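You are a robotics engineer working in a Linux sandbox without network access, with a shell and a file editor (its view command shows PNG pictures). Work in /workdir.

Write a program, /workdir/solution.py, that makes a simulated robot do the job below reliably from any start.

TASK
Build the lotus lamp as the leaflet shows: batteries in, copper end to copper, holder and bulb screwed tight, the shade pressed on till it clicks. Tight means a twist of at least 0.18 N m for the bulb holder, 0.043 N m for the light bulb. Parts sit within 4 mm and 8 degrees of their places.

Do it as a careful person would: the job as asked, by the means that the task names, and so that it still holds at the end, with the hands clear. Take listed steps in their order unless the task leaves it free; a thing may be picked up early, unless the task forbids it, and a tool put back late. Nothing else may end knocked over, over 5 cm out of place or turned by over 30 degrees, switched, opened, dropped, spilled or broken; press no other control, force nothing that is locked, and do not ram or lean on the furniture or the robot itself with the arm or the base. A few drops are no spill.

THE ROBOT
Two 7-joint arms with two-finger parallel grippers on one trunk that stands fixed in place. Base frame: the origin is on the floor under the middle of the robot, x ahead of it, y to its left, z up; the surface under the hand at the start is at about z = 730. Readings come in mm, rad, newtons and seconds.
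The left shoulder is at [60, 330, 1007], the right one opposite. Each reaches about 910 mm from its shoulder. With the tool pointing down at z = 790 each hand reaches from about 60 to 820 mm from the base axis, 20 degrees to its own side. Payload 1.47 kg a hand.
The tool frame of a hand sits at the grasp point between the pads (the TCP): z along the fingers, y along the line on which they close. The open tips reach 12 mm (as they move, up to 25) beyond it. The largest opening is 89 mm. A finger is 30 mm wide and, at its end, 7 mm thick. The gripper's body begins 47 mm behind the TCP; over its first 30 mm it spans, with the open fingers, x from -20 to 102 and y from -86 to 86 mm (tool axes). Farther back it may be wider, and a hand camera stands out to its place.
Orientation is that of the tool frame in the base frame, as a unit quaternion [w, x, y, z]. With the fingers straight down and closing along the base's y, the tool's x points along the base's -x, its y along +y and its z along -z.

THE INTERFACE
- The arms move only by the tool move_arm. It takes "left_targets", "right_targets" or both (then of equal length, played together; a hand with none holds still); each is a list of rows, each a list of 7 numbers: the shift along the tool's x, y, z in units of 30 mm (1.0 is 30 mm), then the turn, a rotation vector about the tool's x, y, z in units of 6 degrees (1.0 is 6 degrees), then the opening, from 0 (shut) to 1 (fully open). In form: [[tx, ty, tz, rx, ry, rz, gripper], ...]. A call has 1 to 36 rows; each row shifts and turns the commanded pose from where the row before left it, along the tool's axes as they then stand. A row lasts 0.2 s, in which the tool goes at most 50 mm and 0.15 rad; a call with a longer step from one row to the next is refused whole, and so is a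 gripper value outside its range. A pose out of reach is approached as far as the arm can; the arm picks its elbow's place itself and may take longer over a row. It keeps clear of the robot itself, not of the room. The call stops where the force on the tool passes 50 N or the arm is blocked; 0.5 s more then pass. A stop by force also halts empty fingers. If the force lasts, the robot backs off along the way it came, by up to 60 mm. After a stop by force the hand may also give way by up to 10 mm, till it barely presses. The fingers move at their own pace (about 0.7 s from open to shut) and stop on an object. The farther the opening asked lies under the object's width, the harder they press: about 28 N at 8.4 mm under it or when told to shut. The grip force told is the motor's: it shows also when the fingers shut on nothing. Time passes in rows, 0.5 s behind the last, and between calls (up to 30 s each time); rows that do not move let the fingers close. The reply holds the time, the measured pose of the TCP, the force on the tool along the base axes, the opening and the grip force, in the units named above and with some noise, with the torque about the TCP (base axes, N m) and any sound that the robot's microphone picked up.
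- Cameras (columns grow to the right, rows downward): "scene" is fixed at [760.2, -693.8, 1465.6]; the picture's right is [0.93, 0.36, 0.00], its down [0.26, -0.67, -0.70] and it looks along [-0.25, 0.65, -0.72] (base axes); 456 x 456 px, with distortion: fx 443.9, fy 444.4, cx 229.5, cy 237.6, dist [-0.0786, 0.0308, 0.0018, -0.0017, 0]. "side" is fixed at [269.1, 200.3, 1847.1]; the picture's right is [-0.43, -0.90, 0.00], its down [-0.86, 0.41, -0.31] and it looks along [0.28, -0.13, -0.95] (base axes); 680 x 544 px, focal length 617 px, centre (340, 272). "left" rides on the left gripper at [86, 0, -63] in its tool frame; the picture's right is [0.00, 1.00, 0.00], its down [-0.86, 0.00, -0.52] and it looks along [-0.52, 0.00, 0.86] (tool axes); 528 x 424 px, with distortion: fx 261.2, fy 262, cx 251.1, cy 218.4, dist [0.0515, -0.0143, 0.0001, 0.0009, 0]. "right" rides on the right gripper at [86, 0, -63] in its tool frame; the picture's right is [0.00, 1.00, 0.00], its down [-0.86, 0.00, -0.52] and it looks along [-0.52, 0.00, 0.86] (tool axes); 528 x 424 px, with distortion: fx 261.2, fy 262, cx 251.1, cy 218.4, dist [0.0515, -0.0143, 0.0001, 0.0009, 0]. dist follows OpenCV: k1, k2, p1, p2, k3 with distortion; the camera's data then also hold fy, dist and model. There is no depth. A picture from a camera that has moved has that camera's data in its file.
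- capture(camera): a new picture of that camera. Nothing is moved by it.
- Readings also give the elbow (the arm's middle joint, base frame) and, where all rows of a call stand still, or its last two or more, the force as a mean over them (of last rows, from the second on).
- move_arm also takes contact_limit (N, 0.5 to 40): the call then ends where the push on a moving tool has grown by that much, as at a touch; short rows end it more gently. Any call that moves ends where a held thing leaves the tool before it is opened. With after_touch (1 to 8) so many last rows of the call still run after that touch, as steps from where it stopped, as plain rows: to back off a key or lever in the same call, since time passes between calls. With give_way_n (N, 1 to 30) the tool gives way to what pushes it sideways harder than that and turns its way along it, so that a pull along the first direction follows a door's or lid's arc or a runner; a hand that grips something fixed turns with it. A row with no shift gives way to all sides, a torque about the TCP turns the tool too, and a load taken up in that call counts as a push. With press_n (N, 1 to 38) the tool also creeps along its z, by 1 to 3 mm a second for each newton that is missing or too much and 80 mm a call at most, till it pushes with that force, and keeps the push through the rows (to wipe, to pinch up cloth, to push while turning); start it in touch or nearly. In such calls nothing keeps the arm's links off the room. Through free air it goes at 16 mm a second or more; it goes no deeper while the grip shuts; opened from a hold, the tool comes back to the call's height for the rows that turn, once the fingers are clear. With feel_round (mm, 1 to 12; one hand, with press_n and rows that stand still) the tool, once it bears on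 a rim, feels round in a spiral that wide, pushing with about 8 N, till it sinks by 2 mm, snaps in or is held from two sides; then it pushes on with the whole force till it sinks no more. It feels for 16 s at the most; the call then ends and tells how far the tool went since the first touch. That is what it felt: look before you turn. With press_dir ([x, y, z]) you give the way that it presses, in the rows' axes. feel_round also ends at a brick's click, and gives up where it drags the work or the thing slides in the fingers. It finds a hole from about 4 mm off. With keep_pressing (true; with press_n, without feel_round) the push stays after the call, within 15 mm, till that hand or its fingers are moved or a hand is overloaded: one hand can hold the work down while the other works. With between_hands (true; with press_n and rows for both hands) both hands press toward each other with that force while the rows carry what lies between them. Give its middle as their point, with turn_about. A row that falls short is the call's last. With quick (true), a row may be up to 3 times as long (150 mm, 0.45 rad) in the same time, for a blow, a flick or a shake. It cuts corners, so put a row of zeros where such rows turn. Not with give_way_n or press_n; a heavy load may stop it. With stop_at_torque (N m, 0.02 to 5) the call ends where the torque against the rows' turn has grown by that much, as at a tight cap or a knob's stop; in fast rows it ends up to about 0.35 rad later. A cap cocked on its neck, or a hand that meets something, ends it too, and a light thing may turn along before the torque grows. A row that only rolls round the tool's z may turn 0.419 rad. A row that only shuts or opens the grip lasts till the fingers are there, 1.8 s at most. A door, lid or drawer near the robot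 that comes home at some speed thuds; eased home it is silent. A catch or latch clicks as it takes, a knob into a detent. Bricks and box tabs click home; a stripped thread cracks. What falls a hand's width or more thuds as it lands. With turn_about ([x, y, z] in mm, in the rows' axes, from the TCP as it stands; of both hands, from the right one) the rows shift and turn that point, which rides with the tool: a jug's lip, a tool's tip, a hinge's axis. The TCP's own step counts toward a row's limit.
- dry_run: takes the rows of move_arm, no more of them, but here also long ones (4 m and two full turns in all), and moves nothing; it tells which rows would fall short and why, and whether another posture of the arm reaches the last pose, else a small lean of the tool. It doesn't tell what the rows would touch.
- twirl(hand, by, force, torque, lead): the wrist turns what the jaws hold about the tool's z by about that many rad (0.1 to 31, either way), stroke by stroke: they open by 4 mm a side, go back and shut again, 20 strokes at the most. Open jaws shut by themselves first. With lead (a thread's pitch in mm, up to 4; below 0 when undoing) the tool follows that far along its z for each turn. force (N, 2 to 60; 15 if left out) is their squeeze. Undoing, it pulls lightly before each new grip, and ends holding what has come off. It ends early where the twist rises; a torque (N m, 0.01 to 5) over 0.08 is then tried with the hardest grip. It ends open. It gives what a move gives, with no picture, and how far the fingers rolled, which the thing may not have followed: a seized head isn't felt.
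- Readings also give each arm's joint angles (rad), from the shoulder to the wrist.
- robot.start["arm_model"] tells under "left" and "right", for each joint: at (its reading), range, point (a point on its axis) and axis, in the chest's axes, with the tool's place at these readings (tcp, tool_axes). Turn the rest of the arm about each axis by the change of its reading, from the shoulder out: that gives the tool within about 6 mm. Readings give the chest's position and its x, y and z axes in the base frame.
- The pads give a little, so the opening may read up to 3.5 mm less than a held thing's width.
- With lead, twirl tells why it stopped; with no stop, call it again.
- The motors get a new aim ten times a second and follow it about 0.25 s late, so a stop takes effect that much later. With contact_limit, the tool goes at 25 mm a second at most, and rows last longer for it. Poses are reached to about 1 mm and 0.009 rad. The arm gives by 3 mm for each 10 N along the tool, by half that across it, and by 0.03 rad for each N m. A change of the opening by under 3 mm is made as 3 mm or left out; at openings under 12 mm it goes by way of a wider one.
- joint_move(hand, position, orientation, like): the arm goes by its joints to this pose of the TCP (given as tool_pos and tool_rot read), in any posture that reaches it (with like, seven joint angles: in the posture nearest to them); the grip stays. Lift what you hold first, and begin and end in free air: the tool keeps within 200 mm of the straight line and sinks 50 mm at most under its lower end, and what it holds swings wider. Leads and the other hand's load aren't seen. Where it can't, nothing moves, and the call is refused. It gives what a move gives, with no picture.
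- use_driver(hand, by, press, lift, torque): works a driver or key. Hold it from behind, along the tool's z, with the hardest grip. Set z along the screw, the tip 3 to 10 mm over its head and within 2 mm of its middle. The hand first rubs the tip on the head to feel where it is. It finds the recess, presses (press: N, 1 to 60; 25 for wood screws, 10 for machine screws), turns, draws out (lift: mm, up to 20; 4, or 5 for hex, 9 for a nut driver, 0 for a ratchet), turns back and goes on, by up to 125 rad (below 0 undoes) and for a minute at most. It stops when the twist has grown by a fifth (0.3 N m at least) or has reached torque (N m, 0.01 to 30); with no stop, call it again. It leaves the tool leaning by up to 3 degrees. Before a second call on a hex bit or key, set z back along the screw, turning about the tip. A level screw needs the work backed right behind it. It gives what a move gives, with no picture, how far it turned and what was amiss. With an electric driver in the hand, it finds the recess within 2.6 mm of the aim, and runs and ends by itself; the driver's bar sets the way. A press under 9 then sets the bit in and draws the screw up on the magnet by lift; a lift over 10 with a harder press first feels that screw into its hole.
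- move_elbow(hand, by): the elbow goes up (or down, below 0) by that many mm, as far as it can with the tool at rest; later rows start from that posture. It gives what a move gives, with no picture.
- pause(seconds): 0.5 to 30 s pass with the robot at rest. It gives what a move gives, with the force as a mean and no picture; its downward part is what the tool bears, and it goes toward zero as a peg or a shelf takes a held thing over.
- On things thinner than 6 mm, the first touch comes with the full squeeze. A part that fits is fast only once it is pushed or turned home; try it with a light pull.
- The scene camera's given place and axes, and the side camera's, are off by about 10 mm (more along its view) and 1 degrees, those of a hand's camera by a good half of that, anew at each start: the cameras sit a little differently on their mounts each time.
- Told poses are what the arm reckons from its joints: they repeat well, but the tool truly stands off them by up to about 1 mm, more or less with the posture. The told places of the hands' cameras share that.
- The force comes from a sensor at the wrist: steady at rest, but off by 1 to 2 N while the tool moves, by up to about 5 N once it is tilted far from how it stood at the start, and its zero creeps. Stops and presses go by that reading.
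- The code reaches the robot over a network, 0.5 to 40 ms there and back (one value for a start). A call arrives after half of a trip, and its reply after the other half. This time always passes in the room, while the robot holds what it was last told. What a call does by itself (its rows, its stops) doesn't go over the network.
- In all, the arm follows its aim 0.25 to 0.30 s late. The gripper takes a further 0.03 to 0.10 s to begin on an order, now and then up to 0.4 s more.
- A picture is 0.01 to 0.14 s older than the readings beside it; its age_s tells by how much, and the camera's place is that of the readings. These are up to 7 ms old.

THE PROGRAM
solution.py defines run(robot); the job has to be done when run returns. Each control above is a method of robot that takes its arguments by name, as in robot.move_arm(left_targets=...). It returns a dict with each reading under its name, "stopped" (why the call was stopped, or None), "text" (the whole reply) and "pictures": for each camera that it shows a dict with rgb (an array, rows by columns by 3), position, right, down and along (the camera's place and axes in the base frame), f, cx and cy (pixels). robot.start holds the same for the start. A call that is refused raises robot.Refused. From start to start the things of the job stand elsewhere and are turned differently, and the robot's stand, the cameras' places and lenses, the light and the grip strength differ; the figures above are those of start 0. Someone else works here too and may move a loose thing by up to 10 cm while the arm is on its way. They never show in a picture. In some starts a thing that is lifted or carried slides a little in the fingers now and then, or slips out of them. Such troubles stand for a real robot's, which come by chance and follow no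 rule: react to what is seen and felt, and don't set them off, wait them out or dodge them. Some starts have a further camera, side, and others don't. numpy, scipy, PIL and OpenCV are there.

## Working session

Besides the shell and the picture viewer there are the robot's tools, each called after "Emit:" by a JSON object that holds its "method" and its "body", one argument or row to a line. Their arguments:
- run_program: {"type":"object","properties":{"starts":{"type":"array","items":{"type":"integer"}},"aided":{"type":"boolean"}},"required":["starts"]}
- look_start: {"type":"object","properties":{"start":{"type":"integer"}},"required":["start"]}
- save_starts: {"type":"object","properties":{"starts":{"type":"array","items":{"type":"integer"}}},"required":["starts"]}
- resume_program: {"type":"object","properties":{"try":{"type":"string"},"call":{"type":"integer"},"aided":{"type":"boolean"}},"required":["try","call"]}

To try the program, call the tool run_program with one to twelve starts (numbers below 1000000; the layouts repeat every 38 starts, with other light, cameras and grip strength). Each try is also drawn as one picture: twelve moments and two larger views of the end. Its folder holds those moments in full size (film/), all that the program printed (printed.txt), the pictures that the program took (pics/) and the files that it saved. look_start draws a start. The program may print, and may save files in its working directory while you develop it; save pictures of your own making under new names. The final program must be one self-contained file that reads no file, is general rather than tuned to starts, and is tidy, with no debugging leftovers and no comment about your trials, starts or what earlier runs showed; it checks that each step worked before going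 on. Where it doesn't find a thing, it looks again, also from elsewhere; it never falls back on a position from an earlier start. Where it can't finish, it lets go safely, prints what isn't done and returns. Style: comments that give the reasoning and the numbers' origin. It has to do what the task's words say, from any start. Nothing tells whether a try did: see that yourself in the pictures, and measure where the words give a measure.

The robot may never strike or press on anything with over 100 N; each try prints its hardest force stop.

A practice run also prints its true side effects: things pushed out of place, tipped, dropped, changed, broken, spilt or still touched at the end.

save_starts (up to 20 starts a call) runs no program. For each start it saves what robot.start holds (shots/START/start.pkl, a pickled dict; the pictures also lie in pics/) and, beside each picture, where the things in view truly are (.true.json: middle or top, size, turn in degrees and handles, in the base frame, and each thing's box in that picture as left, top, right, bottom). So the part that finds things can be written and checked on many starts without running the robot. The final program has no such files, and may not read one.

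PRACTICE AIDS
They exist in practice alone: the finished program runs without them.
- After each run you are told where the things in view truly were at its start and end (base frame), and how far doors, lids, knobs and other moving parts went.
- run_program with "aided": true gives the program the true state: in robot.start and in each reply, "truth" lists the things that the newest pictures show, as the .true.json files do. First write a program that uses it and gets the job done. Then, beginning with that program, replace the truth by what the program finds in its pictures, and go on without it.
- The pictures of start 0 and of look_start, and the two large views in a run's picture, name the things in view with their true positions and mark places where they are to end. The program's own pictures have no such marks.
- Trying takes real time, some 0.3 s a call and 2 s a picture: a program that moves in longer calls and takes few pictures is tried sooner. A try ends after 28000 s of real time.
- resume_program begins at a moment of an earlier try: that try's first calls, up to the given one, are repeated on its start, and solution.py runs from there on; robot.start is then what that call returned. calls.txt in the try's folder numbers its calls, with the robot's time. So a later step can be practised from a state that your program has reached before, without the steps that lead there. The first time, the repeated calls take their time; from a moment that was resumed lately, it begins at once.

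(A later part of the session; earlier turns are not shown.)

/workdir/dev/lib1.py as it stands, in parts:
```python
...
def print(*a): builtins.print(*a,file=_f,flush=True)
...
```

Emit:
{"method": "run_program", "body": {
  "starts": [269,270,271,272,273,274,275,276,277,278,279,280]
}}

```text
start 269: the program ran to its end; ended at 1193 s after 694 calls; force stops 0; side effects: none; picture: runs/056_start269/film.png
truly, at the start (base frame, mm): lamp foot middle [568.0, 64.0, 844.0], turned 83.0 degrees; battery middle [443.0, -132.0, 743.0], turned -89.0 degrees; battery middle [445.0, -197.0, 743.0], turned -89.0 degrees; foot cover middle [638.0, -420.0, 756.0], turned 71.0 degrees; stem sleeve middle [656.0, -322.0, 744.0], turned -68.0 degrees; leaf pair middle [679.0, -177.0, 743.0], turned -89.0 degrees; stem sleeve middle [526.0, -105.0, 744.0], turned 0.0 degrees; leaf pair middle [604.0, -179.0, 743.0], turned -89.0 degrees; stem sleeve middle [410.0, -356.0, 744.0], turned 111.0 degrees; calyx middle [422.0, 299.0, 743.0], turned -2.0 degrees; large petal tier middle [688.0, 464.0, 752.0], turned 66.0 degrees; spacer middle [548.0, 457.0, 740.0], turned 36.0 degrees; medium petal tier middle [733.0, 273.0, 753.0], turned -83.0 degrees; spacer middle [495.0, 208.0, 740.0], turned 149.0 degrees; small petal tier middle [413.0, 442.0, 758.0], turned 143.0 degrees; stamen crown middle [414.0, 214.0, 741.0], turned -162.0 degrees
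truly, at the end (base frame, mm): lamp foot middle [432.0, 40.0, 844.0], turned 139.0 degrees; battery middle [414.0, 56.0, 751.0], turned 139.0 degrees; battery middle [450.0, 23.0, 751.0], turned -41.0 degrees; foot cover middle [431.0, 40.0, 764.0], turned 151.0 degrees; stem sleeve middle [432.0, 40.0, 848.0], turned 25.0 degrees; leaf pair middle [432.0, 40.0, 835.0], turned -73.0 degrees; stem sleeve middle [431.0, 40.0, 792.0], turned 66.0 degrees; leaf pair middle [432.0, 40.0, 807.0], turned 18.0 degrees; calyx middle [430.0, 36.0, 863.0], turned -116.0 degrees; large petal tier middle [432.0, 40.0, 885.0], turned -43.0 degrees; spacer middle [432.0, 40.0, 915.0], turned -75.0 degrees; medium petal tier middle [432.0, 40.0, 915.0], turned -132.0 degrees; spacer middle [432.0, 40.0, 890.0], turned 65.0 degrees; small petal tier middle [432.0, 40.0, 942.0], turned 15.0 degrees; stamen crown middle [432.0, 40.0, 941.0], turned 122.0 degrees; bulb holder middle [432.0, 40.0, 962.0], turned -22.0 degrees
The lamp is built.

start 270: the program ran to its end; ended at 1425 s after 838 calls; force stops 0; side effects: none; picture: runs/056_start270/film.png
truly, at the start (base frame, mm): lamp foot middle [442.0, 151.0, 844.0], turned 88.0 degrees; battery middle [340.0, -19.0, 743.0], turned -90.0 degrees; battery middle [340.0, -84.0, 743.0], turned -90.0 degrees; foot cover middle [592.0, -310.0, 754.0], turned -176.0 degrees; stem sleeve middle [449.0, -337.0, 738.0], turned 18.0 degrees; leaf pair middle [607.0, 5.0, 743.0], turned 143.0 degrees; stem sleeve middle [263.0, -64.0, 738.0], turned 73.0 degrees; leaf pair middle [500.0, -70.0, 743.0], turned -90.0 degrees; stem sleeve middle [414.0, -160.0, 744.0], turned 27.0 degrees; calyx middle [378.0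, 409.0, 743.0], turned -93.0 degrees; large petal tier middle [469.0, 584.0, 752.0], turned -114.0 degrees; spacer middle [309.0, 392.0, 740.0], turned -107.0 degrees; medium petal tier middle [572.0, 322.0, 757.0], turned -119.0 degrees; spacer middle [381.0, 272.0, 739.0], turned 171.0 degrees; small petal tier middle [314.0, 595.0, 758.0], turned 178.0 degrees; stamen crown middle [287.0, 487.0, 741.0], turned -3.0 degrees
truly, at the end (base frame, mm): lamp foot middle [442.0, 152.0, 844.0], turned 151.0 degrees; battery middle [420.0, 164.0, 751.0], turned 151.0 degrees; battery middle [464.0, 139.0, 751.0], turned -29.0 degrees; foot cover middle [442.0, 152.0, 764.0], turned -96.0 degrees; stem sleeve middle [442.0, 152.0, 848.0], turned -170.0 degrees; leaf pair middle [442.0, 152.0, 807.0], turned -148.0 degrees; stem sleeve middle [443.0, 152.0, 792.0], turned -85.0 degrees; leaf pair middle [442.0, 152.0, 835.0], turned 121.0 degrees; stem sleeve middle [443.0, 152.0, 820.0], turned 176.0 degrees; calyx middle [439.0, 152.0, 863.0], turned -173.0 degrees; large petal tier middle [442.0, 152.0, 885.0], turned 149.0 degrees; spacer middle [442.0, 152.0, 915.0], turned 156.0 degrees; medium petal tier middle [443.0, 152.0, 915.0], turned -180.0 degrees; spacer middle [442.0, 152.0, 890.0], turned 153.0 degrees; small petal tier middle [442.0, 152.0, 942.0], turned 29.0 degrees; stamen crown middle [442.0, 152.0, 941.0], turned -123.0 degrees
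At the stem sleeve at 110 mm: the right hand did not arrive (stopped in row 8 (right hand): the held thing left the tool; the commanded pose is now the measured one).
The lamp is built.

start 271: the program ran to its end; ended at 1280 s after 768 calls; force stops 0; side effects: none; picture: runs/056_start271/film.png
truly, at the start (base frame, mm): lamp foot middle [616.0, 97.0, 844.0], turned 47.0 degrees; battery middle [531.0, -78.0, 743.0], turned -88.0 degrees; battery middle [533.0, -143.0, 743.0], turned -88.0 degrees; foot cover middle [777.0, -367.0, 754.0], turned -159.0 degrees; stem sleeve middle [657.0, -21.0, 738.0], turned 179.0 degrees; leaf pair middle [800.0, -158.0, 743.0], turned 38.0 degrees; stem sleeve middle [602.0, -67.0, 744.0], turned -114.0 degrees; leaf pair middle [630.0, -233.0, 743.0], turned -83.0 degrees; stem sleeve middle [570.0, -208.0, 744.0], turned -89.0 degrees; calyx middle [581.0, 378.0, 743.0], turned -180.0 degrees; large petal tier middle [754.0, 453.0, 752.0], turned 4.0 degrees; spacer middle [722.0, 349.0, 740.0], turned 34.0 degrees; medium petal tier middle [787.0, 249.0, 757.0], turned 70.0 degrees; spacer middle [648.0, 258.0, 740.0], turned 108.0 degrees; small petal tier middle [535.0, 537.0, 758.0], turned -67.0 degrees; stamen crown middle [551.0, 280.0, 741.0], turned -58.0 degrees
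truly, at the end (base frame, mm): lamp foot middle [534.0, 76.0, 844.0], turned -23.0 degrees; battery middle [556.0, 66.0, 751.0], turned -23.0 degrees; battery middle [512.0, 86.0, 751.0], turned 157.0 degrees; foot cover middle [535.0, 76.0, 764.0], turned -133.0 degrees; stem sleeve middle [534.0, 77.0, 792.0], turned 24.0 degrees; leaf pair middle [535.0, 76.0, 835.0], turned 126.0 degrees; stem sleeve middle [535.0, 76.0, 820.0], turned 69.0 degrees; leaf pair middle [535.0, 77.0, 807.0], turned 36.0 degrees; stem sleeve middle [535.0, 76.0, 848.0], turned -21.0 degrees; calyx middle [535.0, 80.0, 863.0], turned 76.0 degrees; large petal tier middle [534.0, 76.0, 885.0], turned -86.0 degrees; spacer middle [534.0, 76.0, 915.0], turned -60.0 degrees; medium petal tier middle [534.0, 77.0, 915.0], turned 6.0 degrees; spacer middle [534.0, 77.0, 890.0], turned 13.0 degrees; small petal tier middle [534.0, 77.0, 942.0], turned 158.0 degrees; stamen crown middle [534.0, 76.0, 941.0], turned -143.0 degrees
The lamp is built.

start 272: the program ran to its end; ended at 1459 s after 818 calls; force stops 0; side effects: none; picture: runs/056_start272/film.png
truly, at the start (base frame, mm): lamp foot middle [635.0, 95.0, 844.0], turned -89.0 degrees; battery middle [490.0, -69.0, 743.0], turned -90.0 degrees; battery middle [490.0, -134.0, 743.0], turned -90.0 degrees; foot cover middle [771.0, -292.0, 755.0], turned 126.0 degrees; stem sleeve middle [488.0, -10.0, 738.0], turned 14.0 degrees; leaf pair middle [770.0, -28.0, 740.0], turned 115.0 degrees; stem sleeve middle [426.0, -303.0, 738.0], turned 106.0 degrees; leaf pair middle [651.0, -62.0, 743.0], turned 81.0 degrees; stem sleeve middle [635.0, -262.0, 744.0], turned 27.0 degrees; calyx middle [553.0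, 394.0, 743.0], turned -86.0 degrees; large petal tier middle [702.0, 495.0, 752.0], turned 119.0 degrees; spacer middle [488.0, 414.0, 740.0], turned 101.0 degrees; medium petal tier middle [761.0, 303.0, 757.0], turned -75.0 degrees; spacer middle [548.0, 222.0, 734.0], turned 115.0 degrees; small petal tier middle [532.0, 493.0, 758.0], turned 169.0 degrees; stamen crown middle [461.0, 258.0, 741.0], turned -159.0 degrees
truly, at the end (base frame, mm): lamp foot middle [485.0, 116.0, 844.0], turned -26.0 degrees; battery middle [463.0, 127.0, 751.0], turned 154.0 degrees; battery middle [507.0, 105.0, 751.0], turned -26.0 degrees; foot cover middle [485.0, 116.0, 764.0], turned 149.0 degrees; stem sleeve middle [485.0, 116.0, 792.0], turned -174.0 degrees; leaf pair middle [485.0, 116.0, 835.0], turned 123.0 degrees; stem sleeve middle [485.0, 116.0, 848.0], turned -143.0 degrees; leaf pair middle [485.0, 116.0, 807.0], turned 35.0 degrees; stem sleeve middle [485.0, 116.0, 820.0], turned -129.0 degrees; calyx middle [481.0, 116.0, 863.0], turned -172.0 degrees; large petal tier middle [485.0, 116.0, 885.0], turned 36.0 degrees; spacer middle [485.0, 116.0, 915.0], turned -8.0 degrees; medium petal tier middle [485.0, 116.0, 915.0], turned -176.0 degrees; spacer middle [485.0, 116.0, 890.0], turned 64.0 degrees; small petal tier middle [485.0, 116.0, 942.0], turned 27.0 degrees; stamen crown middle [485.0, 116.0, 941.0], turned 147.0 degrees
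At the stem sleeve at 54 mm: the stem sleeve is not where it was seen.
The lamp is built.

start 273: the program ran to its end; ended at 1289 s after 779 calls; force stops 0; side effects: none; picture: runs/056_start273/film.png
truly, at the start (base frame, mm): lamp foot middle [713.0, 57.0, 844.0], turned -80.0 degrees; battery middle [499.0, -134.0, 743.0], turned -91.0 degrees; battery middle [498.0, -199.0, 743.0], turned -91.0 degrees; foot cover middle [767.0, -388.0, 755.0], turned -106.0 degrees; stem sleeve middle [453.0, -397.0, 744.0], turned -46.0 degrees; leaf pair middle [743.0, -90.0, 741.0], turned -11.0 degrees; stem sleeve middle [427.0, -74.0, 738.0], turned 23.0 degrees; leaf pair middle [615.0, -202.0, 743.0], turned 176.0 degrees; stem sleeve middle [599.0, -118.0, 744.0], turned 126.0 degrees; calyx middle [549.0, 323.0, 743.0], turned 177.0 degrees; large petal tier middle [752.0, 464.0, 752.0], turned 66.0 degrees; spacer middle [484.0, 372.0, 740.0], turned 167.0 degrees; medium petal tier middle [739.0, 232.0, 757.0], turned 164.0 degrees; spacer middle [437.0, 377.0, 734.0], turned 175.0 degrees; small petal tier middle [538.0, 472.0, 758.0], turned 24.0 degrees; stamen crown middle [512.0, 231.0, 741.0], turned -166.0 degrees
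truly, at the end (base frame, mm): lamp foot middle [484.0, 65.0, 844.0], turned -23.0 degrees; battery middle [461.0, 75.0, 751.0], turned 157.0 degrees; battery middle [507.0, 55.0, 751.0], turned -23.0 degrees; foot cover middle [485.0, 65.0, 764.0], turned -68.0 degrees; stem sleeve middle [484.0, 66.0, 848.0], turned 67.0 degrees; leaf pair middle [484.0, 66.0, 835.0], turned 128.0 degrees; stem sleeve middle [484.0, 66.0, 792.0], turned 139.0 degrees; leaf pair middle [484.0, 66.0, 807.0], turned -143.0 degrees; stem sleeve middle [484.0, 66.0, 820.0], turned -180.0 degrees; calyx middle [483.0, 69.0, 863.0], turned 118.0 degrees; large petal tier middle [484.0, 66.0, 885.0], turned -21.0 degrees; spacer middle [484.0, 66.0, 890.0], turned 84.0 degrees; medium petal tier middle [484.0, 66.0, 915.0], turned 69.0 degrees; spacer middle [484.0, 65.0, 915.0], turned 87.0 degrees; small petal tier middle [484.0, 65.0, 942.0], turned -82.0 degrees; stamen crown middle [484.0, 65.0, 941.0], turned 119.0 degrees
At the bulb holder at 216 mm: the bulb holder is not where it was seen.
The lamp is built.

start 274: the program ran to its end; ended at 1423 s after 827 calls; force stops 0; side effects: none; picture: runs/056_start274/film.png
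truly, at the start (base frame, mm): lamp foot middle [520.0, 156.0, 844.0], turned 56.0 degrees; battery middle [440.0, -19.0, 743.0], turned -90.0 degrees; battery middle [440.0, -84.0, 743.0], turned -90.0 degrees; foot cover middle [668.0, -320.0, 754.0], turned -56.0 degrees; stem sleeve middle [521.0, -196.0, 744.0], turned 165.0 degrees; leaf pair middle [693.0, -41.0, 743.0], turned -81.0 degrees; stem sleeve middle [382.0, 17.0, 741.0], turned -116.0 degrees; leaf pair middle [559.0, 3.0, 743.0], turned -26.0 degrees; stem sleeve middle [438.0, -123.0, 744.0], turned -125.0 degrees; calyx middle [484.0, 392.0, 743.0], turned -81.0 degrees; large petal tier middle [623.0, 567.0, 752.0], turned -133.0 degrees; spacer middle [560.0, 426.0, 740.0], turned 129.0 degrees; medium petal tier middle [724.0, 335.0, 753.0], turned -80.0 degrees; spacer middle [604.0, 287.0, 738.0], turned -29.0 degrees; small petal tier middle [424.0, 574.0, 758.0], turned -31.0 degrees; stamen crown middle [383.0, 468.0, 741.0], turned -9.0 degrees
truly, at the end (base frame, mm): lamp foot middle [435.0, 84.0, 844.0], turned -37.0 degrees; battery middle [456.0, 68.0, 751.0], turned -37.0 degrees; battery middle [416.0, 100.0, 751.0], turned 143.0 degrees; foot cover middle [436.0, 84.0, 764.0], turned -5.0 degrees; stem sleeve middle [435.0, 84.0, 848.0], turned -100.0 degrees; leaf pair middle [436.0, 84.0, 835.0], turned -66.0 degrees; stem sleeve middle [436.0, 84.0, 792.0], turned -103.0 degrees; leaf pair middle [435.0, 84.0, 807.0], turned -155.0 degrees; stem sleeve middle [436.0, 84.0, 820.0], turned -25.0 degrees; calyx middle [433.0, 86.0, 863.0], turned 139.0 degrees; large petal tier middle [436.0, 84.0, 885.0], turned 84.0 degrees; spacer middle [436.0, 84.0, 915.0], turned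 23.0 degrees; medium petal tier middle [436.0, 84.0, 915.0], turned 169.0 degrees; spacer middle [435.0, 84.0, 890.0], turned 147.0 degrees; small petal tier middle [436.0, 84.0, 942.0], turned -162.0 degrees; stamen crown middle [436.0, 84.0, 941.0], turned -159.0 degrees
At the leaf pair at 70 mm: the leaf pair has moved.
At the light bulb at 236 mm: the light bulb is not where it was seen.
The lamp is built.

start 275: the program ran to its end; ended at 1457 s after 888 calls; force stops 0; side effects: none; picture: runs/056_start275/film.png
truly, at the start (base frame, mm): lamp foot middle [426.0, 52.0, 844.0], turned -168.0 degrees; battery middle [351.0, -139.0, 743.0], turned -91.0 degrees; battery middle [351.0, -204.0, 743.0], turned -91.0 degrees; foot cover middle [604.0, -409.0, 754.0], turned -58.0 degrees; stem sleeve middle [461.0, -74.0, 738.0], turned 97.0 degrees; leaf pair middle [611.0, -117.0, 743.0], turned -103.0 degrees; stem sleeve middle [331.0, -245.0, 744.0], turned -32.0 degrees; leaf pair middle [511.0, -192.0, 743.0], turned -91.0 degrees; stem sleeve middle [383.0, -84.0, 738.0], turned 2.0 degrees; calyx middle [330.0, 289.0, 743.0], turned -158.0 degrees; large petal tier middle [594.0, 409.0, 752.0], turned 167.0 degrees; spacer middle [461.0, 431.0, 740.0], turned 5.0 degrees; medium petal tier middle [587.0, 218.0, 757.0], turned -173.0 degrees; spacer middle [343.0, 502.0, 738.0], turned 13.0 degrees; small petal tier middle [378.0, 432.0, 758.0], turned -90.0 degrees; stamen crown middle [480.0, 163.0, 740.0], turned 173.0 degrees
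truly, at the end (base frame, mm): lamp foot middle [524.0, -18.0, 844.0], turned 139.0 degrees; battery middle [542.0, -35.0, 751.0], turned -41.0 degrees; battery middle [506.0, -1.0, 751.0], turned 140.0 degrees; foot cover middle [524.0, -17.0, 764.0], turned 23.0 degrees; stem sleeve middle [524.0, -18.0, 792.0], turned -155.0 degrees; leaf pair middle [524.0, -18.0, 807.0], turned -162.0 degrees; stem sleeve middle [524.0, -18.0, 848.0], turned 86.0 degrees; leaf pair middle [524.0, -18.0, 835.0], turned 109.0 degrees; stem sleeve middle [524.0, -18.0, 820.0], turned 83.0 degrees; calyx middle [521.0, -20.0, 863.0], turned -149.0 degrees; large petal tier middle [524.0, -18.0, 885.0], turned 76.0 degrees; spacer middle [524.0, -18.0, 890.0], turned -102.0 degrees; medium petal tier middle [524.0, -18.0, 915.0], turned 108.0 degrees; spacer middle [524.0, -18.0, 915.0], turned -162.0 degrees; small petal tier middle [524.0, -18.0, 942.0], turned 141.0 degrees; stamen crown middle [524.0, -18.0, 941.0], turned 71.0 degrees
At the large petal tier at 140 mm: the large petal tier has moved.
At the light bulb at 236 mm: the left hand cannot get there.
The lamp is built.

start 276: the program ran to its end; ended at 1270 s after 730 calls; force stops 0; side effects: none; picture: runs/056_start276/film.png
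truly, at the start (base frame, mm): lamp foot middle [669.0, 198.0, 844.0], turned -98.0 degrees; battery middle [497.0, 13.0, 743.0], turned -84.0 degrees; battery middle [504.0, -52.0, 743.0], turned -84.0 degrees; foot cover middle [723.0, -215.0, 756.0], turned -180.0 degrees; stem sleeve middle [428.0, -146.0, 738.0], turned -52.0 degrees; leaf pair middle [750.0, -32.0, 743.0], turned -58.0 degrees; stem sleeve middle [575.0, -181.0, 744.0], turned -144.0 degrees; leaf pair middle [641.0, 29.0, 743.0], turned 102.0 degrees; stem sleeve middle [616.0, -255.0, 744.0], turned -72.0 degrees; calyx middle [527.0, 484.0, 743.0], turned 155.0 degrees; large petal tier middle [711.0, 593.0, 752.0], turned -8.0 degrees; spacer middle [458.0, 501.0, 740.0], turned -93.0 degrees; medium petal tier middle [742.0, 417.0, 757.0], turned -139.0 degrees; spacer middle [574.0, 407.0, 740.0], turned -39.0 degrees; small petal tier middle [460.0, 639.0, 758.0], turned -11.0 degrees; stamen crown middle [481.0, 356.0, 741.0], turned -138.0 degrees
truly, at the end (base frame, mm): lamp foot middle [479.0, 143.0, 844.0], turned -24.0 degrees; battery middle [457.0, 153.0, 751.0], turned 156.0 degrees; battery middle [501.0, 132.0, 751.0], turned -24.0 degrees; foot cover middle [479.0, 142.0, 764.0], turned -144.0 degrees; stem sleeve middle [478.0, 143.0, 792.0], turned 3.0 degrees; leaf pair middle [478.0, 143.0, 835.0], turned 122.0 degrees; stem sleeve middle [478.0, 143.0, 820.0], turned 38.0 degrees; leaf pair middle [478.0, 143.0, 807.0], turned 36.0 degrees; stem sleeve middle [479.0, 143.0, 848.0], turned 4.0 degrees; calyx middle [481.0, 146.0, 863.0], turned 50.0 degrees; large petal tier middle [479.0, 143.0, 885.0], turned -143.0 degrees; spacer middle [479.0, 143.0, 915.0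], turned 144.0 degrees; medium petal tier middle [479.0, 143.0, 915.0], turned 124.0 degrees; spacer middle [479.0, 143.0, 890.0], turned -143.0 degrees; small petal tier middle [479.0, 143.0, 942.0], turned -142.0 degrees; stamen crown middle [479.0, 143.0, 941.0], turned 123.0 degrees
The lamp is built.

start 277: the program ran to its end; ended at 1377 s after 783 calls; force stops 0; side effects: none; picture: runs/056_start277/film.png
truly, at the start (base frame, mm): lamp foot middle [573.0, -28.0, 844.0], turned 87.0 degrees; battery middle [490.0, -169.0, 743.0], turned -90.0 degrees; battery middle [490.0, -234.0, 743.0], turned -90.0 degrees; foot cover middle [690.0, -395.0, 756.0], turned -90.0 degrees; stem sleeve middle [602.0, -375.0, 744.0], turned 130.0 degrees; leaf pair middle [725.0, -220.0, 743.0], turned -90.0 degrees; stem sleeve middle [679.0, -221.0, 744.0], turned -135.0 degrees; leaf pair middle [592.0, -302.0, 743.0], turned 178.0 degrees; stem sleeve middle [772.0, -379.0, 738.0], turned -146.0 degrees; calyx middle [621.0, 436.0, 743.0], turned 29.0 degrees; large petal tier middle [773.0, 375.0, 752.0], turned -178.0 degrees; spacer middle [641.0, 306.0, 740.0], turned 130.0 degrees; medium petal tier middle [737.0, 148.0, 757.0], turned 22.0 degrees; spacer middle [432.0, 166.0, 734.0], turned -109.0 degrees; small petal tier middle [500.0, 422.0, 758.0], turned -109.0 degrees; stamen crown middle [579.0, 164.0, 741.0], turned -25.0 degrees
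truly, at the end (base frame, mm): lamp foot middle [484.0, 62.0, 844.0], turned 145.0 degrees; battery middle [464.0, 76.0, 751.0], turned 145.0 degrees; battery middle [504.0, 46.0, 751.0], turned -35.0 degrees; foot cover middle [484.0, 61.0, 764.0], turned -35.0 degrees; stem sleeve middle [483.0, 62.0, 820.0], turned -147.0 degrees; leaf pair middle [483.0, 62.0, 807.0], turned -156.0 degrees; stem sleeve middle [483.0, 61.0, 792.0], turned -113.0 degrees; leaf pair middle [483.0, 61.0, 835.0], turned -65.0 degrees; stem sleeve middle [484.0, 62.0, 848.0], turned -9.0 degrees; calyx middle [487.0, 59.0, 863.0], turned -34.0 degrees; large petal tier middle [483.0, 61.0, 885.0], turned 85.0 degrees; spacer middle [483.0, 62.0, 915.0], turned 41.0 degrees; medium petal tier middle [483.0, 61.0, 915.0], turned -64.0 degrees; spacer middle [484.0, 62.0, 890.0], turned -174.0 degrees; small petal tier middle [483.0, 62.0, 942.0], turned 146.0 degrees; stamen crown middle [483.0, 62.0, 941.0], turned -109.0 degrees
At the stem sleeve at 110 mm: the right hand did not arrive (stopped in row 3 (right hand): the held thing left the tool; the commanded pose is now the measured one).
The lamp is built.

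start 278: the program ran to its end; ended at 1527 s after 883 calls; force stops 0; side effects: none; picture: runs/056_start278/film.png
truly, at the start (base frame, mm): lamp foot middle [585.0, 196.0, 844.0], turned -130.0 degrees; battery middle [440.0, 31.0, 743.0], turned -90.0 degrees; battery middle [440.0, -34.0, 743.0], turned -90.0 degrees; foot cover middle [608.0, -248.0, 756.0], turned -9.0 degrees; stem sleeve middle [376.0, 67.0, 738.0], turned -92.0 degrees; leaf pair middle [721.0, -55.0, 741.0], turned 50.0 degrees; stem sleeve middle [490.0, -104.0, 744.0], turned -11.0 degrees; leaf pair middle [600.0, -20.0, 743.0], turned -90.0 degrees; stem sleeve middle [647.0, 51.0, 744.0], turned 148.0 degrees; calyx middle [501.0, 463.0, 743.0], turned -80.0 degrees; large petal tier middle [611.0, 637.0, 752.0], turned -169.0 degrees; spacer middle [467.0, 543.0, 740.0], turned 94.0 degrees; medium petal tier middle [650.0, 426.0, 757.0], turned -80.0 degrees; spacer middle [540.0, 338.0, 740.0], turned -134.0 degrees; small petal tier middle [426.0, 619.0, 758.0], turned 108.0 degrees; stamen crown middle [413.0, 362.0, 741.0], turned 50.0 degrees
truly, at the end (base frame, mm): lamp foot middle [438.0, 190.0, 844.0], turned 153.0 degrees; battery middle [460.0, 179.0, 751.0], turned -27.0 degrees; battery middle [416.0, 202.0, 751.0], turned 153.0 degrees; foot cover middle [438.0, 191.0, 764.0], turned 74.0 degrees; stem sleeve middle [437.0, 191.0, 792.0], turned 144.0 degrees; leaf pair middle [438.0, 190.0, 835.0], turned 122.0 degrees; stem sleeve middle [438.0, 190.0, 848.0], turned 11.0 degrees; leaf pair middle [438.0, 190.0, 807.0], turned 34.0 degrees; stem sleeve middle [438.0, 190.0, 820.0], turned 89.0 degrees; calyx middle [435.0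, 192.0, 863.0], turned 150.0 degrees; large petal tier middle [438.0, 190.0, 885.0], turned 89.0 degrees; medium petal tier middle [438.0, 191.0, 915.0], turned 153.0 degrees; small petal tier middle [438.0, 191.0, 942.0], turned -27.0 degrees; stamen crown middle [438.0, 190.0, 941.0], turned -88.0 degrees; bulb holder middle [438.0, 190.0, 962.0], turned 46.0 degrees; light bulb middle [438.0, 190.0, 988.0], turned -57.0 degrees
At the spacer at 181 mm: the left hand did not arrive (stopped in row 11 (left hand): the arm was blocked (forearm on something outside); the commanded pose is now the measured one).
At pressing the shade home: the shade has not clicked.
The lamp is built.

start 279: the program ran to its end; ended at 1153 s after 688 calls; force stops 0; side effects: none; picture: runs/056_start279/film.png
truly, at the start (base frame, mm): lamp foot middle [617.0, 90.0, 844.0], turned -144.0 degrees; battery middle [494.0, -78.0, 743.0], turned -88.0 degrees; battery middle [496.0, -143.0, 743.0], turned -88.0 degrees; foot cover middle [761.0, -337.0, 754.0], turned 125.0 degrees; stem sleeve middle [552.0, -221.0, 744.0], turned 44.0 degrees; leaf pair middle [771.0, -74.0, 741.0], turned 106.0 degrees; stem sleeve middle [546.0, -384.0, 738.0], turned 174.0 degrees; leaf pair middle [655.0, -124.0, 743.0], turned -88.0 degrees; stem sleeve middle [427.0, -217.0, 738.0], turned -139.0 degrees; calyx middle [552.0, 349.0, 743.0], turned -87.0 degrees; large petal tier middle [666.0, 515.0, 752.0], turned 69.0 degrees; spacer middle [714.0, 387.0, 740.0], turned 2.0 degrees; medium petal tier middle [726.0, 293.0, 757.0], turned 1.0 degrees; spacer middle [632.0, 266.0, 740.0], turned 142.0 degrees; small petal tier middle [502.0, 480.0, 758.0], turned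 -87.0 degrees; stamen crown middle [580.0, 261.0, 741.0], turned 0.0 degrees
truly, at the end (base frame, mm): lamp foot middle [484.0, 96.0, 844.0], turned 149.0 degrees; battery middle [505.0, 83.0, 751.0], turned -31.0 degrees; battery middle [463.0, 109.0, 751.0], turned 149.0 degrees; foot cover middle [484.0, 96.0, 764.0], turned 154.0 degrees; stem sleeve middle [484.0, 96.0, 820.0], turned -157.0 degrees; leaf pair middle [484.0, 96.0, 835.0], turned 121.0 degrees; leaf pair middle [484.0, 96.0, 807.0], turned -152.0 degrees; stem sleeve middle [484.0, 96.0, 792.0], turned -30.0 degrees; calyx middle [482.0, 97.0, 863.0], turned 145.0 degrees; large petal tier middle [484.0, 96.0, 885.0], turned -31.0 degrees; spacer middle [484.0, 96.0, 915.0], turned -92.0 degrees; medium petal tier middle [484.0, 96.0, 915.0], turned -61.0 degrees; spacer middle [484.0, 96.0, 890.0], turned 69.0 degrees; small petal tier middle [484.0, 96.0, 942.0], turned 149.0 degrees; stamen crown middle [484.0, 96.0, 941.0], turned -78.0 degrees; bulb holder middle [484.0, 96.0, 962.0], turned -150.0 degrees
The lamp is built.

start 280: the program ran to its end; ended at 1427 s after 843 calls; force stops 0; side effects: none; picture: runs/056_start280/film.png
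truly, at the start (base frame, mm): lamp foot middle [707.0, 79.0, 844.0], turned -79.0 degrees; battery middle [490.0, -69.0, 743.0], turned -90.0 degrees; battery middle [490.0, -134.0, 743.0], turned -90.0 degrees; foot cover middle [756.0, -323.0, 755.0], turned -26.0 degrees; stem sleeve middle [743.0, -192.0, 744.0], turned -168.0 degrees; leaf pair middle [769.0, -123.0, 742.0], turned 8.0 degrees; stem sleeve middle [515.0, -439.0, 738.0], turned -57.0 degrees; leaf pair middle [650.0, -120.0, 743.0], turned -90.0 degrees; stem sleeve middle [462.0, -277.0, 744.0], turned -152.0 degrees; calyx middle [549.0, 327.0, 743.0], turned -104.0 degrees; large petal tier middle [683.0, 457.0, 752.0], turned -91.0 degrees; spacer middle [480.0, 407.0, 740.0], turned -12.0 degrees; medium petal tier middle [758.0, 264.0, 757.0], turned -150.0 degrees; spacer middle [620.0, 320.0, 740.0], turned 131.0 degrees; small petal tier middle [547.0, 543.0, 758.0], turned 68.0 degrees; stamen crown middle [462.0, 270.0, 741.0], turned 124.0 degrees
truly, at the end (base frame, mm): lamp foot middle [480.0, 140.0, 844.0], turned -22.0 degrees; battery middle [458.0, 149.0, 751.0], turned 158.0 degrees; battery middle [503.0, 130.0, 751.0], turned -22.0 degrees; foot cover middle [480.0, 139.0, 764.0], turned 11.0 degrees; stem sleeve middle [480.0, 139.0, 820.0], turned 69.0 degrees; leaf pair middle [480.0, 139.0, 807.0], turned 41.0 degrees; stem sleeve middle [480.0, 139.0, 848.0], turned 32.0 degrees; leaf pair middle [480.0, 139.0, 835.0], turned 123.0 degrees; stem sleeve middle [480.0, 139.0, 792.0], turned -22.0 degrees; calyx middle [477.0, 138.0, 863.0], turned -170.0 degrees; large petal tier middle [480.0, 140.0, 885.0], turned 156.0 degrees; spacer middle [480.0, 139.0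, 915.0], turned -115.0 degrees; medium petal tier middle [480.0, 139.0, 915.0], turned 127.0 degrees; spacer middle [480.0, 139.0, 890.0], turned 37.0 degrees; small petal tier middle [480.0, 140.0, 942.0], turned -21.0 degrees; stamen crown middle [480.0, 140.0, 941.0], turned 66.0 degrees
At the first battery: the lamp has been moved.
At the leaf pair at 70 mm: the right hand did not arrive (stopped in row 4 (right hand): the held thing left the tool; the commanded pose is now the measured one).
The lamp is built.
```

```bash
cd /workdir && cmp solution.py tmp/final_056.py && python - <<'EOF'
# foot, low leaf, high leaf, calyx, large, medium, small (true yaws at the end)
T={269:(139,18,-73,-116,-43,-132,15),270:(151,-148,121,-173,149,-180,29),271:(-23,36,126,76,-86,6,158),272:(-26,35,123,-172,36,-176,27),
273:(-23,-143,128,118,-21,69,-82),274:(-37,-155,-66,139,84,169,-162),275:(139,-162,109,-149,76,108,141),276:(-24,36,122,50,-143,124,-142),
277:(145,-156,-65,-34,85,-64,146),278:(153,34,122,150,89,153,-27),279:(149,-152,121,145,-31,-61,149),280:(-22,41,123,-170,156,127,-21)}
w=lambda a,p:(a+p/2)%p-p/2
for s,(f,*y) in T.items():
    print(s,[int(w(v-f-t,p)) for v,t,p in zip(y,(60,150,0,0,30,0),(180,180,36,60,60,60))])
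EOF
cat runs/056_start278/printed.txt; ls runs/056_start278/film
```

```text
269 [-1, -2, -3, -2, -1, -4]
270 [1, 0, 0, -2, -1, -2]
271 [-1, -1, -9, -3, -1, 1]
272 [1, -1, -2, 2, 0, -7]
273 [0, 1, -3, 2, 2, 1]
274 [2, 1, -4, 1, -4, -5]
275 [-1, 0, 0, -3, -1, 2]
276 [0, -4, 2, 1, -2, 2]
277 [-1, 0, 1, 0, 1, 1]
278 [1, -1, -3, -4, -30, 0]
279 [-1, 2, -4, 0, 0, 0]
280 [3, -5, -4, -2, -1, 1]
At the spacer at 181 mm: the left hand did not arrive (stopped in row 11 (left hand): the arm was blocked (forearm on something outside); the commanded pose is now the measured one).
At pressing the shade home: the shade has not clicked.
The lamp is built.
00_0s.png
01_37s.png
02_114s.png
03_166s.png
04_239s.png
05_335s.png
06_520s.png
07_716s.png
08_898s.png
09_1053s.png
10_1326s.png
11_1527s.png
```

View /workdir/runs/056_start278/film.png

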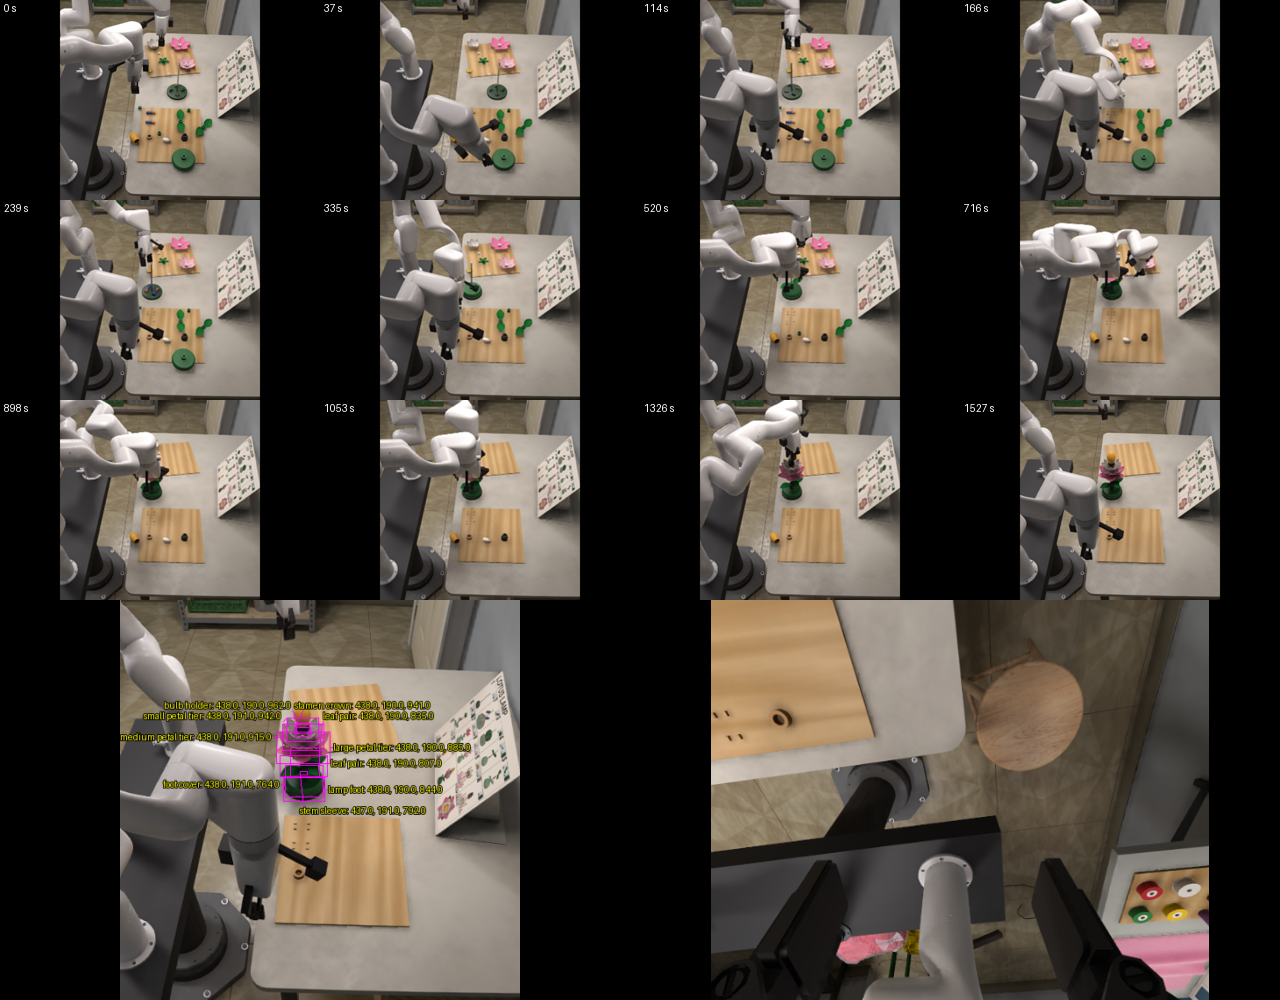

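```bash
cd /workdir && cat sheet.py; cat t66.py | head -40; sed -n 60,110p src/g_lamp.py; cat src/e_parts.py; awk '$2>760 && $2<900' runs/056_start278/calls.txt | tr '\n' ';' | cut -c1-3000
```

```text
"""sheet.py RUN n n n... : contact sheet of those pictures (a-b for ranges)"""
import sys,glob,cv2,numpy as np,json,os
f=sorted(glob.glob(f'/workdir/runs/{sys.argv[1]}*'))[-1]
want=[(int(a.split('-')[0]),int(a.split('-')[-1])) for a in sys.argv[2:]]
ims=[]
for p in sorted(glob.glob(f+'/pics/*.png'),key=lambda p:int(os.path.basename(p).split('_')[0])):
    n=int(os.path.basename(p).split('_')[0])
    if any(a<=n<=b for a,b in want):
        im=cv2.resize(cv2.imread(p),(396,318)); j=json.load(open(p[:-4]+'.json'))
        cv2.putText(im,os.path.basename(p)[:-4]+' '+str(np.round(j.get('position',[0]),0)),(2,14),cv2.FONT_HERSHEY_SIMPLEX,.45,(0,255,255),1); ims.append(im)
while len(ims)%4: ims.append(np.zeros_like(ims[0]))
cv2.imwrite('/workdir/tmp/sheet.png',np.vstack([np.hstack(ims[i:i+4]) for i in range(0,len(ims),4)])); print(len(ims))
exec(open('/workdir/off.py').read())
run='052_start248'; S=surveys(run); N={e[0]:e for e in names(run)}
job=Job(R); fake_survey(job,S[0]); print(job.lamp.frame[:3,3], job.best_stand())
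pickle.dump(dict(mounts=[a.mount for a in job.arms],lamp=job.best_stand(),loose=[(t.kind.name,t.frame) for t in job.loose],leaflet=job.leaflet,boards=job.map.boards,table=job.map.table),open(f'/workdir/tmp/{run}.pkl','wb'))
t=min((t for t in job.loose if t.kind is SPACER),key=lambda t:t.centre[1])
for ns in ([445,449],[445,449,452,455],[586,589,592,595],[657,660,663,666],[984,987,990,994],[445,449,458]):
    views=[view_of(job,N[n],27 if n==458 else FULL_GAP) for n in ns]
    f,s=best_fit(SPACER,t.frame,views,0.78); print(ns,round(s,2),Thing(SPACER,f).centre,f[:3,2],spacer_likeness(f,views),agreement(SPACER.shape,f,views))
print(job.map.ground(np.array([[391,y,0] for y in range(110,150,2)])))
        score, frame = self.match(self.frame, views)
        say("    lamp", round(score, 2), frame[:3, 3], round(bearing(frame[:3, 0]), 1), (frame - self.frame)[:2, 3])  # DBG
        if score < SURE:
            found = self.search(views)
            say("    SEARCHED", round(found[0], 2), found[1][:3, 3], round(bearing(found[1][:3, 0]), 1), found[1][:3, 2])  # DBG
            if found[0] > score + 0.05:
                score, frame = found
        if score < 0.35:
            raise Trouble("the lamp is not where it stood")
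        moved = np.linalg.norm(carry(frame, self.body[::50]) - carry(self.frame, self.body[::50]), axis=1).mean()
        if moved > least:
            self.frame = frame
        return moved

    def search(self, views):
        """Tries every turn; failing that, every place within the 100 mm that a thing may be moved, nearest first."""
        def best(guesses, enough, *how):
            result = (0.0, self.frame)
            for guess in guesses:
                score, frame = self.match(guess, views, *how)
                if score > result[0] + 0.02:
                    result = (score, frame)
                if score > enough:
                    break
            return result

        turns = [pose(rot=turn(UP * yaw)) for yaw in sorted(range(-90, 90, 9), key=abs)]
        score, frame = best([self.frame @ change for change in turns], 1.0)
        if score < SURE:
            steps = sorted(itertools.product(range(-108, 109, 18), repeat=2), key=np.linalg.norm)
            places = [shifted(self.frame, [x, y, 0]) for x, y in steps if np.hypot(x, y) < 115]
            frame = best(places, SURE, 14.0, (30, 30, 0.1, 0.03, 0.03, 0.1))[1]
            frame = best([frame @ change for change in turns], 1.0)[1]
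        # It may now stand on a board or across a board's edge, which tips it by 3 degrees.
        score, frame = self.match(frame, views, 6.0, (30, 30, 4, 1, 1, 5))
        if frame[2, 3] > TABLE + 3.5 or frame[2, 2] < np.cos(np.radians(1.5)):
            return score, frame
        return self.match(pose([*frame[:2, 3], TABLE], turn(UP * bearing(frame[:3, 0]))), views)

    def copper_end(self, side, views):
        """Toward which end of the foot's x, 1 or -1, the cradle on that side of the stem has its copper plate."""
        warmth = {}
        for end in (1, -1):
            plate = np.array([[(end * x, side * CRADLE + y, z) for y in range(-6, 7, 2)]
                              for x, z in ((25.8, 19), (25.8, 23), (27, 26.5), (28.5, 26.5))])
            tones = np.vstack([view.sample(view.tones, carry(self.frame, plate)) for view in views])
            warmth[end] = np.percentile(tones[..., 1] + tones[..., 2], 85)
        say("    copper", side, warmth)  # DBG
        return max(warmth, key=warmth.get)

# ---------------------------------------------------------------- the parts
# Sizes were measured in close pictures. A part's z runs up its hole from its underside.

# Colours in the pictures' tones, counted from the grey of the table.
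MOSS, GREEN, DULL_GREEN, LEAF_GREEN = (-0.7, -0.28, 0), (-0.85, -0.88, 0.1), (-0.9, -0.65, 0.17), (-0.9, -1.2, 0.16)
PINK, PALE_PINK, WHITE, BLACK = (-0.07, 0.72, -0.04), (0.09, 0.29, -0.02), (0.22, 0, 0), (-1.1, 0, 0)
YELLOW, AMBER, BLUE, COPPER = (-0.2, 0.16, 1.3), (-0.35, 0.35, 1.2), (-0.5, -0.32, -0.83), (-0.3, 0.47, 0.73)
GREY, WOOD, SHADED_WOOD = (0, 0, 0), (-0.19, 0.21, 0.45), (-0.9, 0.28, 0.57)


class Kind:
    """A kind of part.

    paints: its colours, each with the heights between which it shows.
    grips: where the pads may close on it, as (width, lowest height for the fingertips, highest height).
    rolls: it may be found lying.
    """

    def __init__(self, name, shape, paints=(), grips=(), rolls=False, cloud=None):
        self.name, self.shape, self.paints, self.grips, self.rolls = name, shape, paints, grips, rolls
        self.cloud = shape.surface() if cloud is None else cloud
        self.height = shape.profile[-1, 1]
        self.radius = np.linalg.norm(self.cloud[:, :2], axis=1).max()
        self.period = 360 / shape.fold if shape.fold > 1 else 0     # after this turn it looks the same; 0 if round

    def reversed(self, frame):
        """The part's frame with its ends changed round, so that its widest stretch stays in place."""
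        radius, height = self.shape.profile.T
        return frame @ pose(2 * UP * height[radius > 0.95 * radius.max()].mean(), turn([180, 0, 0]))


class Thing:
    def __init__(self, kind, frame):
        self.kind, self.frame = kind, frame

    @property
    def centre(self):
        return carry(self.frame, self.kind.shape.middle)

    @property
    def cloud(self):
        return carry(self.frame, self.kind.cloud)


def turned(profile, sharp, *holes, **more):
    """A shape whose profile has sharp edges at the listed corners."""
    return Shape(profile, [profile[k] for k in sharp] + list(holes), **more)


def hub(radius, height, petal=(), fold=1):
    """A ring with the 9 mm hole for the stem; petals hide its lower edge."""
    return turned([(radius, 0), (radius, height)], [1] if petal else [0, 1], (4.3, height), petal=petal, fold=fold)


STEM_TOP = 228.0
FOOT_PROFILE = [(59.7, 0), (59.7, 12.5), (58.9, 14)]
CRADLE = 25.0           # a battery lies this far beside the stem, along the foot's x, with its axis 21 high
FOOT = Kind("lamp foot", turned(FOOT_PROFILE, [0, 2], fold=2, blocks=[
    [(25.8, CRADLE - 10.2, 14), (29.8, CRADLE + 10.2, 26.5)],       # contact plate
    [(15.5, CRADLE + 7.5, 14), (25.8, CRADLE + 10.2, 22)],          # the fins beside it
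    [(15.5, CRADLE - 10.2, 14), (25.8, CRADLE - 7.5, 22)]]), [(MOSS, 0, 99)])
STEM = Kind("stem", turned([(4, 14), (4, STEM_TOP)], [1]), grips=[(8, 207, 226), (8, 218, 227)])
BATTERY = Kind("battery", turned([(6.8, -25), (6.8, 23.2)], [0, 1], (6.8, 9.2)),
               [(BLUE, -99, 9), (COPPER, 10, 99)], [(13.6, -9, 9)], rolls=True)
COVER = Kind("foot cover", turned([(54.4, 0), (54.4, 16.7), (49.7, 23.6), (11.7, 23.61), (11.7, 40)],
                                  [0, 1, 2, 4], (4.3, 40)), [(GREEN, 0, 99)], [(23, 27, 40)])
SLEEVE = Kind("stem sleeve", hub(8.8, 16), [(DULL_GREEN, 0, 99)], [(17.6, 2, 16)], rolls=True)
LEAF = Kind("leaf pair", hub(11, 12, [(14, 10.5, 7.4), (22, 16.9, 10.7), (32, 20.6, 13.5), (42, 20.8, 14.7),
                                      (54, 17.1, 14.5), (66, 9.6, 12.7), (76.3, 0, 9.7)], 2),
            [(LEAF_GREEN, 0, 99)], [(22, 3, 12)])
CALYX = Kind("calyx", hub(13.2, 14, [(15, 7.7, 3.8), (20, 10, 4.6), (26, 9.8, 5.6), (32, 6.7, 6.1), (39.5, 0, 7)], 5),
             [(LEAF_GREEN, 0, 99)], [(26, 7, 14)])
LARGE = Kind("large petal tier", hub(11.2, 16, [(43.4, 26.1, 16), (56.2, 22, 20.5), (69, 13.2, 25.6),
                                                (81.7, 0, 31.4)], 6), [(PINK, 0, 99)], [(22, 9, 16)])
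MEDIUM = Kind("medium petal tier", hub(11.2, 16, [(37.1, 21.8, 19.4), (45.7, 19.6, 24.5), (54.4, 12, 31.9),
                                                  (63, 0, 41.3)], 6), [(PALE_PINK, 0, 99)], [(22, 9.5, 16)])
SMALL = Kind("small petal tier", hub(11.2, 16, [(33.3, 18.3, 23.4), (37.8, 16.2, 27), (42.4, 10.5, 34.3),
                                                (46.9, 0, 45.5)], 6), [(WHITE, 16, 16)], [(22, 10.5, 16)])
SPACER = Kind("spacer", hub(9.2, 9), [(WHITE, 0, 99)], [(18, 1.5, 9)], rolls=True)
CROWN = Kind("stamen crown", hub(12.2, 10), [(YELLOW, 10, 10)], [(42.6, 2, 10)],
             cloud=np.vstack([hub(12.2, 10).surface(), circle(21.3, 3, 3), circle(21.3, 8, 3)]))    # with its stamens
HOLDER = Kind("bulb holder", turned([(16.1, 0), (16.1, 19), (11.8, 19.01), (11.8, 33)], [0, 1, 3], (7.3, 33)),
              [(BLACK, 0, 99)], [(32, 8, 19), (23.6, 21, 33)], rolls=True)
BULB = Kind("light bulb", turned([(5, 0), (6.3, 2.1), (6.3, 14), (7.6, 14.01), (11.1, 22), (11.3, 35.7), (7.7, 43.4)],
                                 [0, 3, 6]), [(WHITE, 17, 99)], [(22.2, 21, 37)], rolls=True)
SHADE = Kind("shade", turned([(15.7, 0), (17, 8), (20.5, 18), (22, 30), (19.7, 42), (14.5, 52), (6, 60), (3, 63)],
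                             [0], (12, 0)), [(AMBER, 0, 99)], [(44, 23, 37)], rolls=True)
STAND = Kind("wooden ring", turned([(13, 0), (13, 10)], [0, 1], (8, 10)), [(SHADED_WOOD, 10, 10)])

# The leaflet's order after the batteries: kind, height of its underside above the table
# (the hubs' heights summed up) and the turn of its petals from the foot's y, across the batteries.
STACK = [(COVER, 14, 0), (SLEEVE, 54, 0), (LEAF, 70, 60), (SLEEVE, 82, 0), (LEAF, 98, 150), (SLEEVE, 110, 0),
         (CALYX, 126, 0), (LARGE, 140, 0), (SPACER, 156, 0), (MEDIUM, 165, 30), (SPACER, 181, 0),
         (SMALL, 190, 0), (CROWN, 206, 0), (HOLDER, 216, 0), (BULB, 236, 0), (SHADE, 236, 0)]
# These stand higher by so much till they are screwed or pressed home.
PROUD = {HOLDER: 4.5, BULB: 6.0, SHADE: 1.2}


507 761.1 s move_arm;508 762.7 s move_arm;509 763.8 s move_arm;510 765.0 s move_arm;511 766.1 s dry_run;512 769.5 s move_arm;513 769.8 s dry_run;514 771.8 s move_arm;515 771.8 s capture;516 771.8 s capture;517 773.1 s move_arm;518 774.5 s move_arm;519 777.2 s move_arm;520 777.2 s capture;521 778.7 s move_arm;522 780.0 s move_arm;523 780.0 s capture;524 780.1 s capture;525 780.1 s capture;526 782.1 s dry_run;527 790.0 s move_arm;528 790.8 s move_arm;529 790.8 s capture;530 791.7 s dry_run;531 794.5 s move_arm;532 795.5 s move_arm;533 798.4 s joint_move;534 799.4 s move_arm;535 801.5 s move_arm;536 804.3 s joint_move;537 806.6 s move_arm;538 806.6 s capture;539 809.2 s move_arm;540 809.2 s capture;541 812.2 s move_arm;542 812.2 s capture;543 814.8 s move_arm;544 814.8 s capture;545 816.9 s move_arm;546 816.9 s capture;547 818.8 s move_arm;548 818.8 s capture;549 821.2 s move_arm;550 821.2 s capture;551 824.0 s move_arm;552 824.0 s capture;553 825.1 s move_arm;554 827.5 s joint_move;555 830.1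 s move_arm;556 830.1 s capture;557 832.7 s move_arm;558 832.7 s capture;559 835.6 s move_arm;560 835.6 s capture;561 838.4 s move_arm;562 838.4 s capture;563 840.4 s move_arm;564 840.4 s capture;565 842.3 s move_arm;566 842.3 s capture;567 844.7 s move_arm;568 844.7 s capture;569 847.5 s move_arm;570 847.5 s capture;571 848.4 s move_arm;572 850.2 s joint_move;573 859.0 s dry_run;574 862.3 s move_arm;575 862.7 s dry_run;576 865.2 s move_arm;577 865.2 s capture;578 865.5 s dry_run;579 868.4 s move_arm;580 868.4 s capture;581 898.4 s capture;582 899.8 s dry_run;
```

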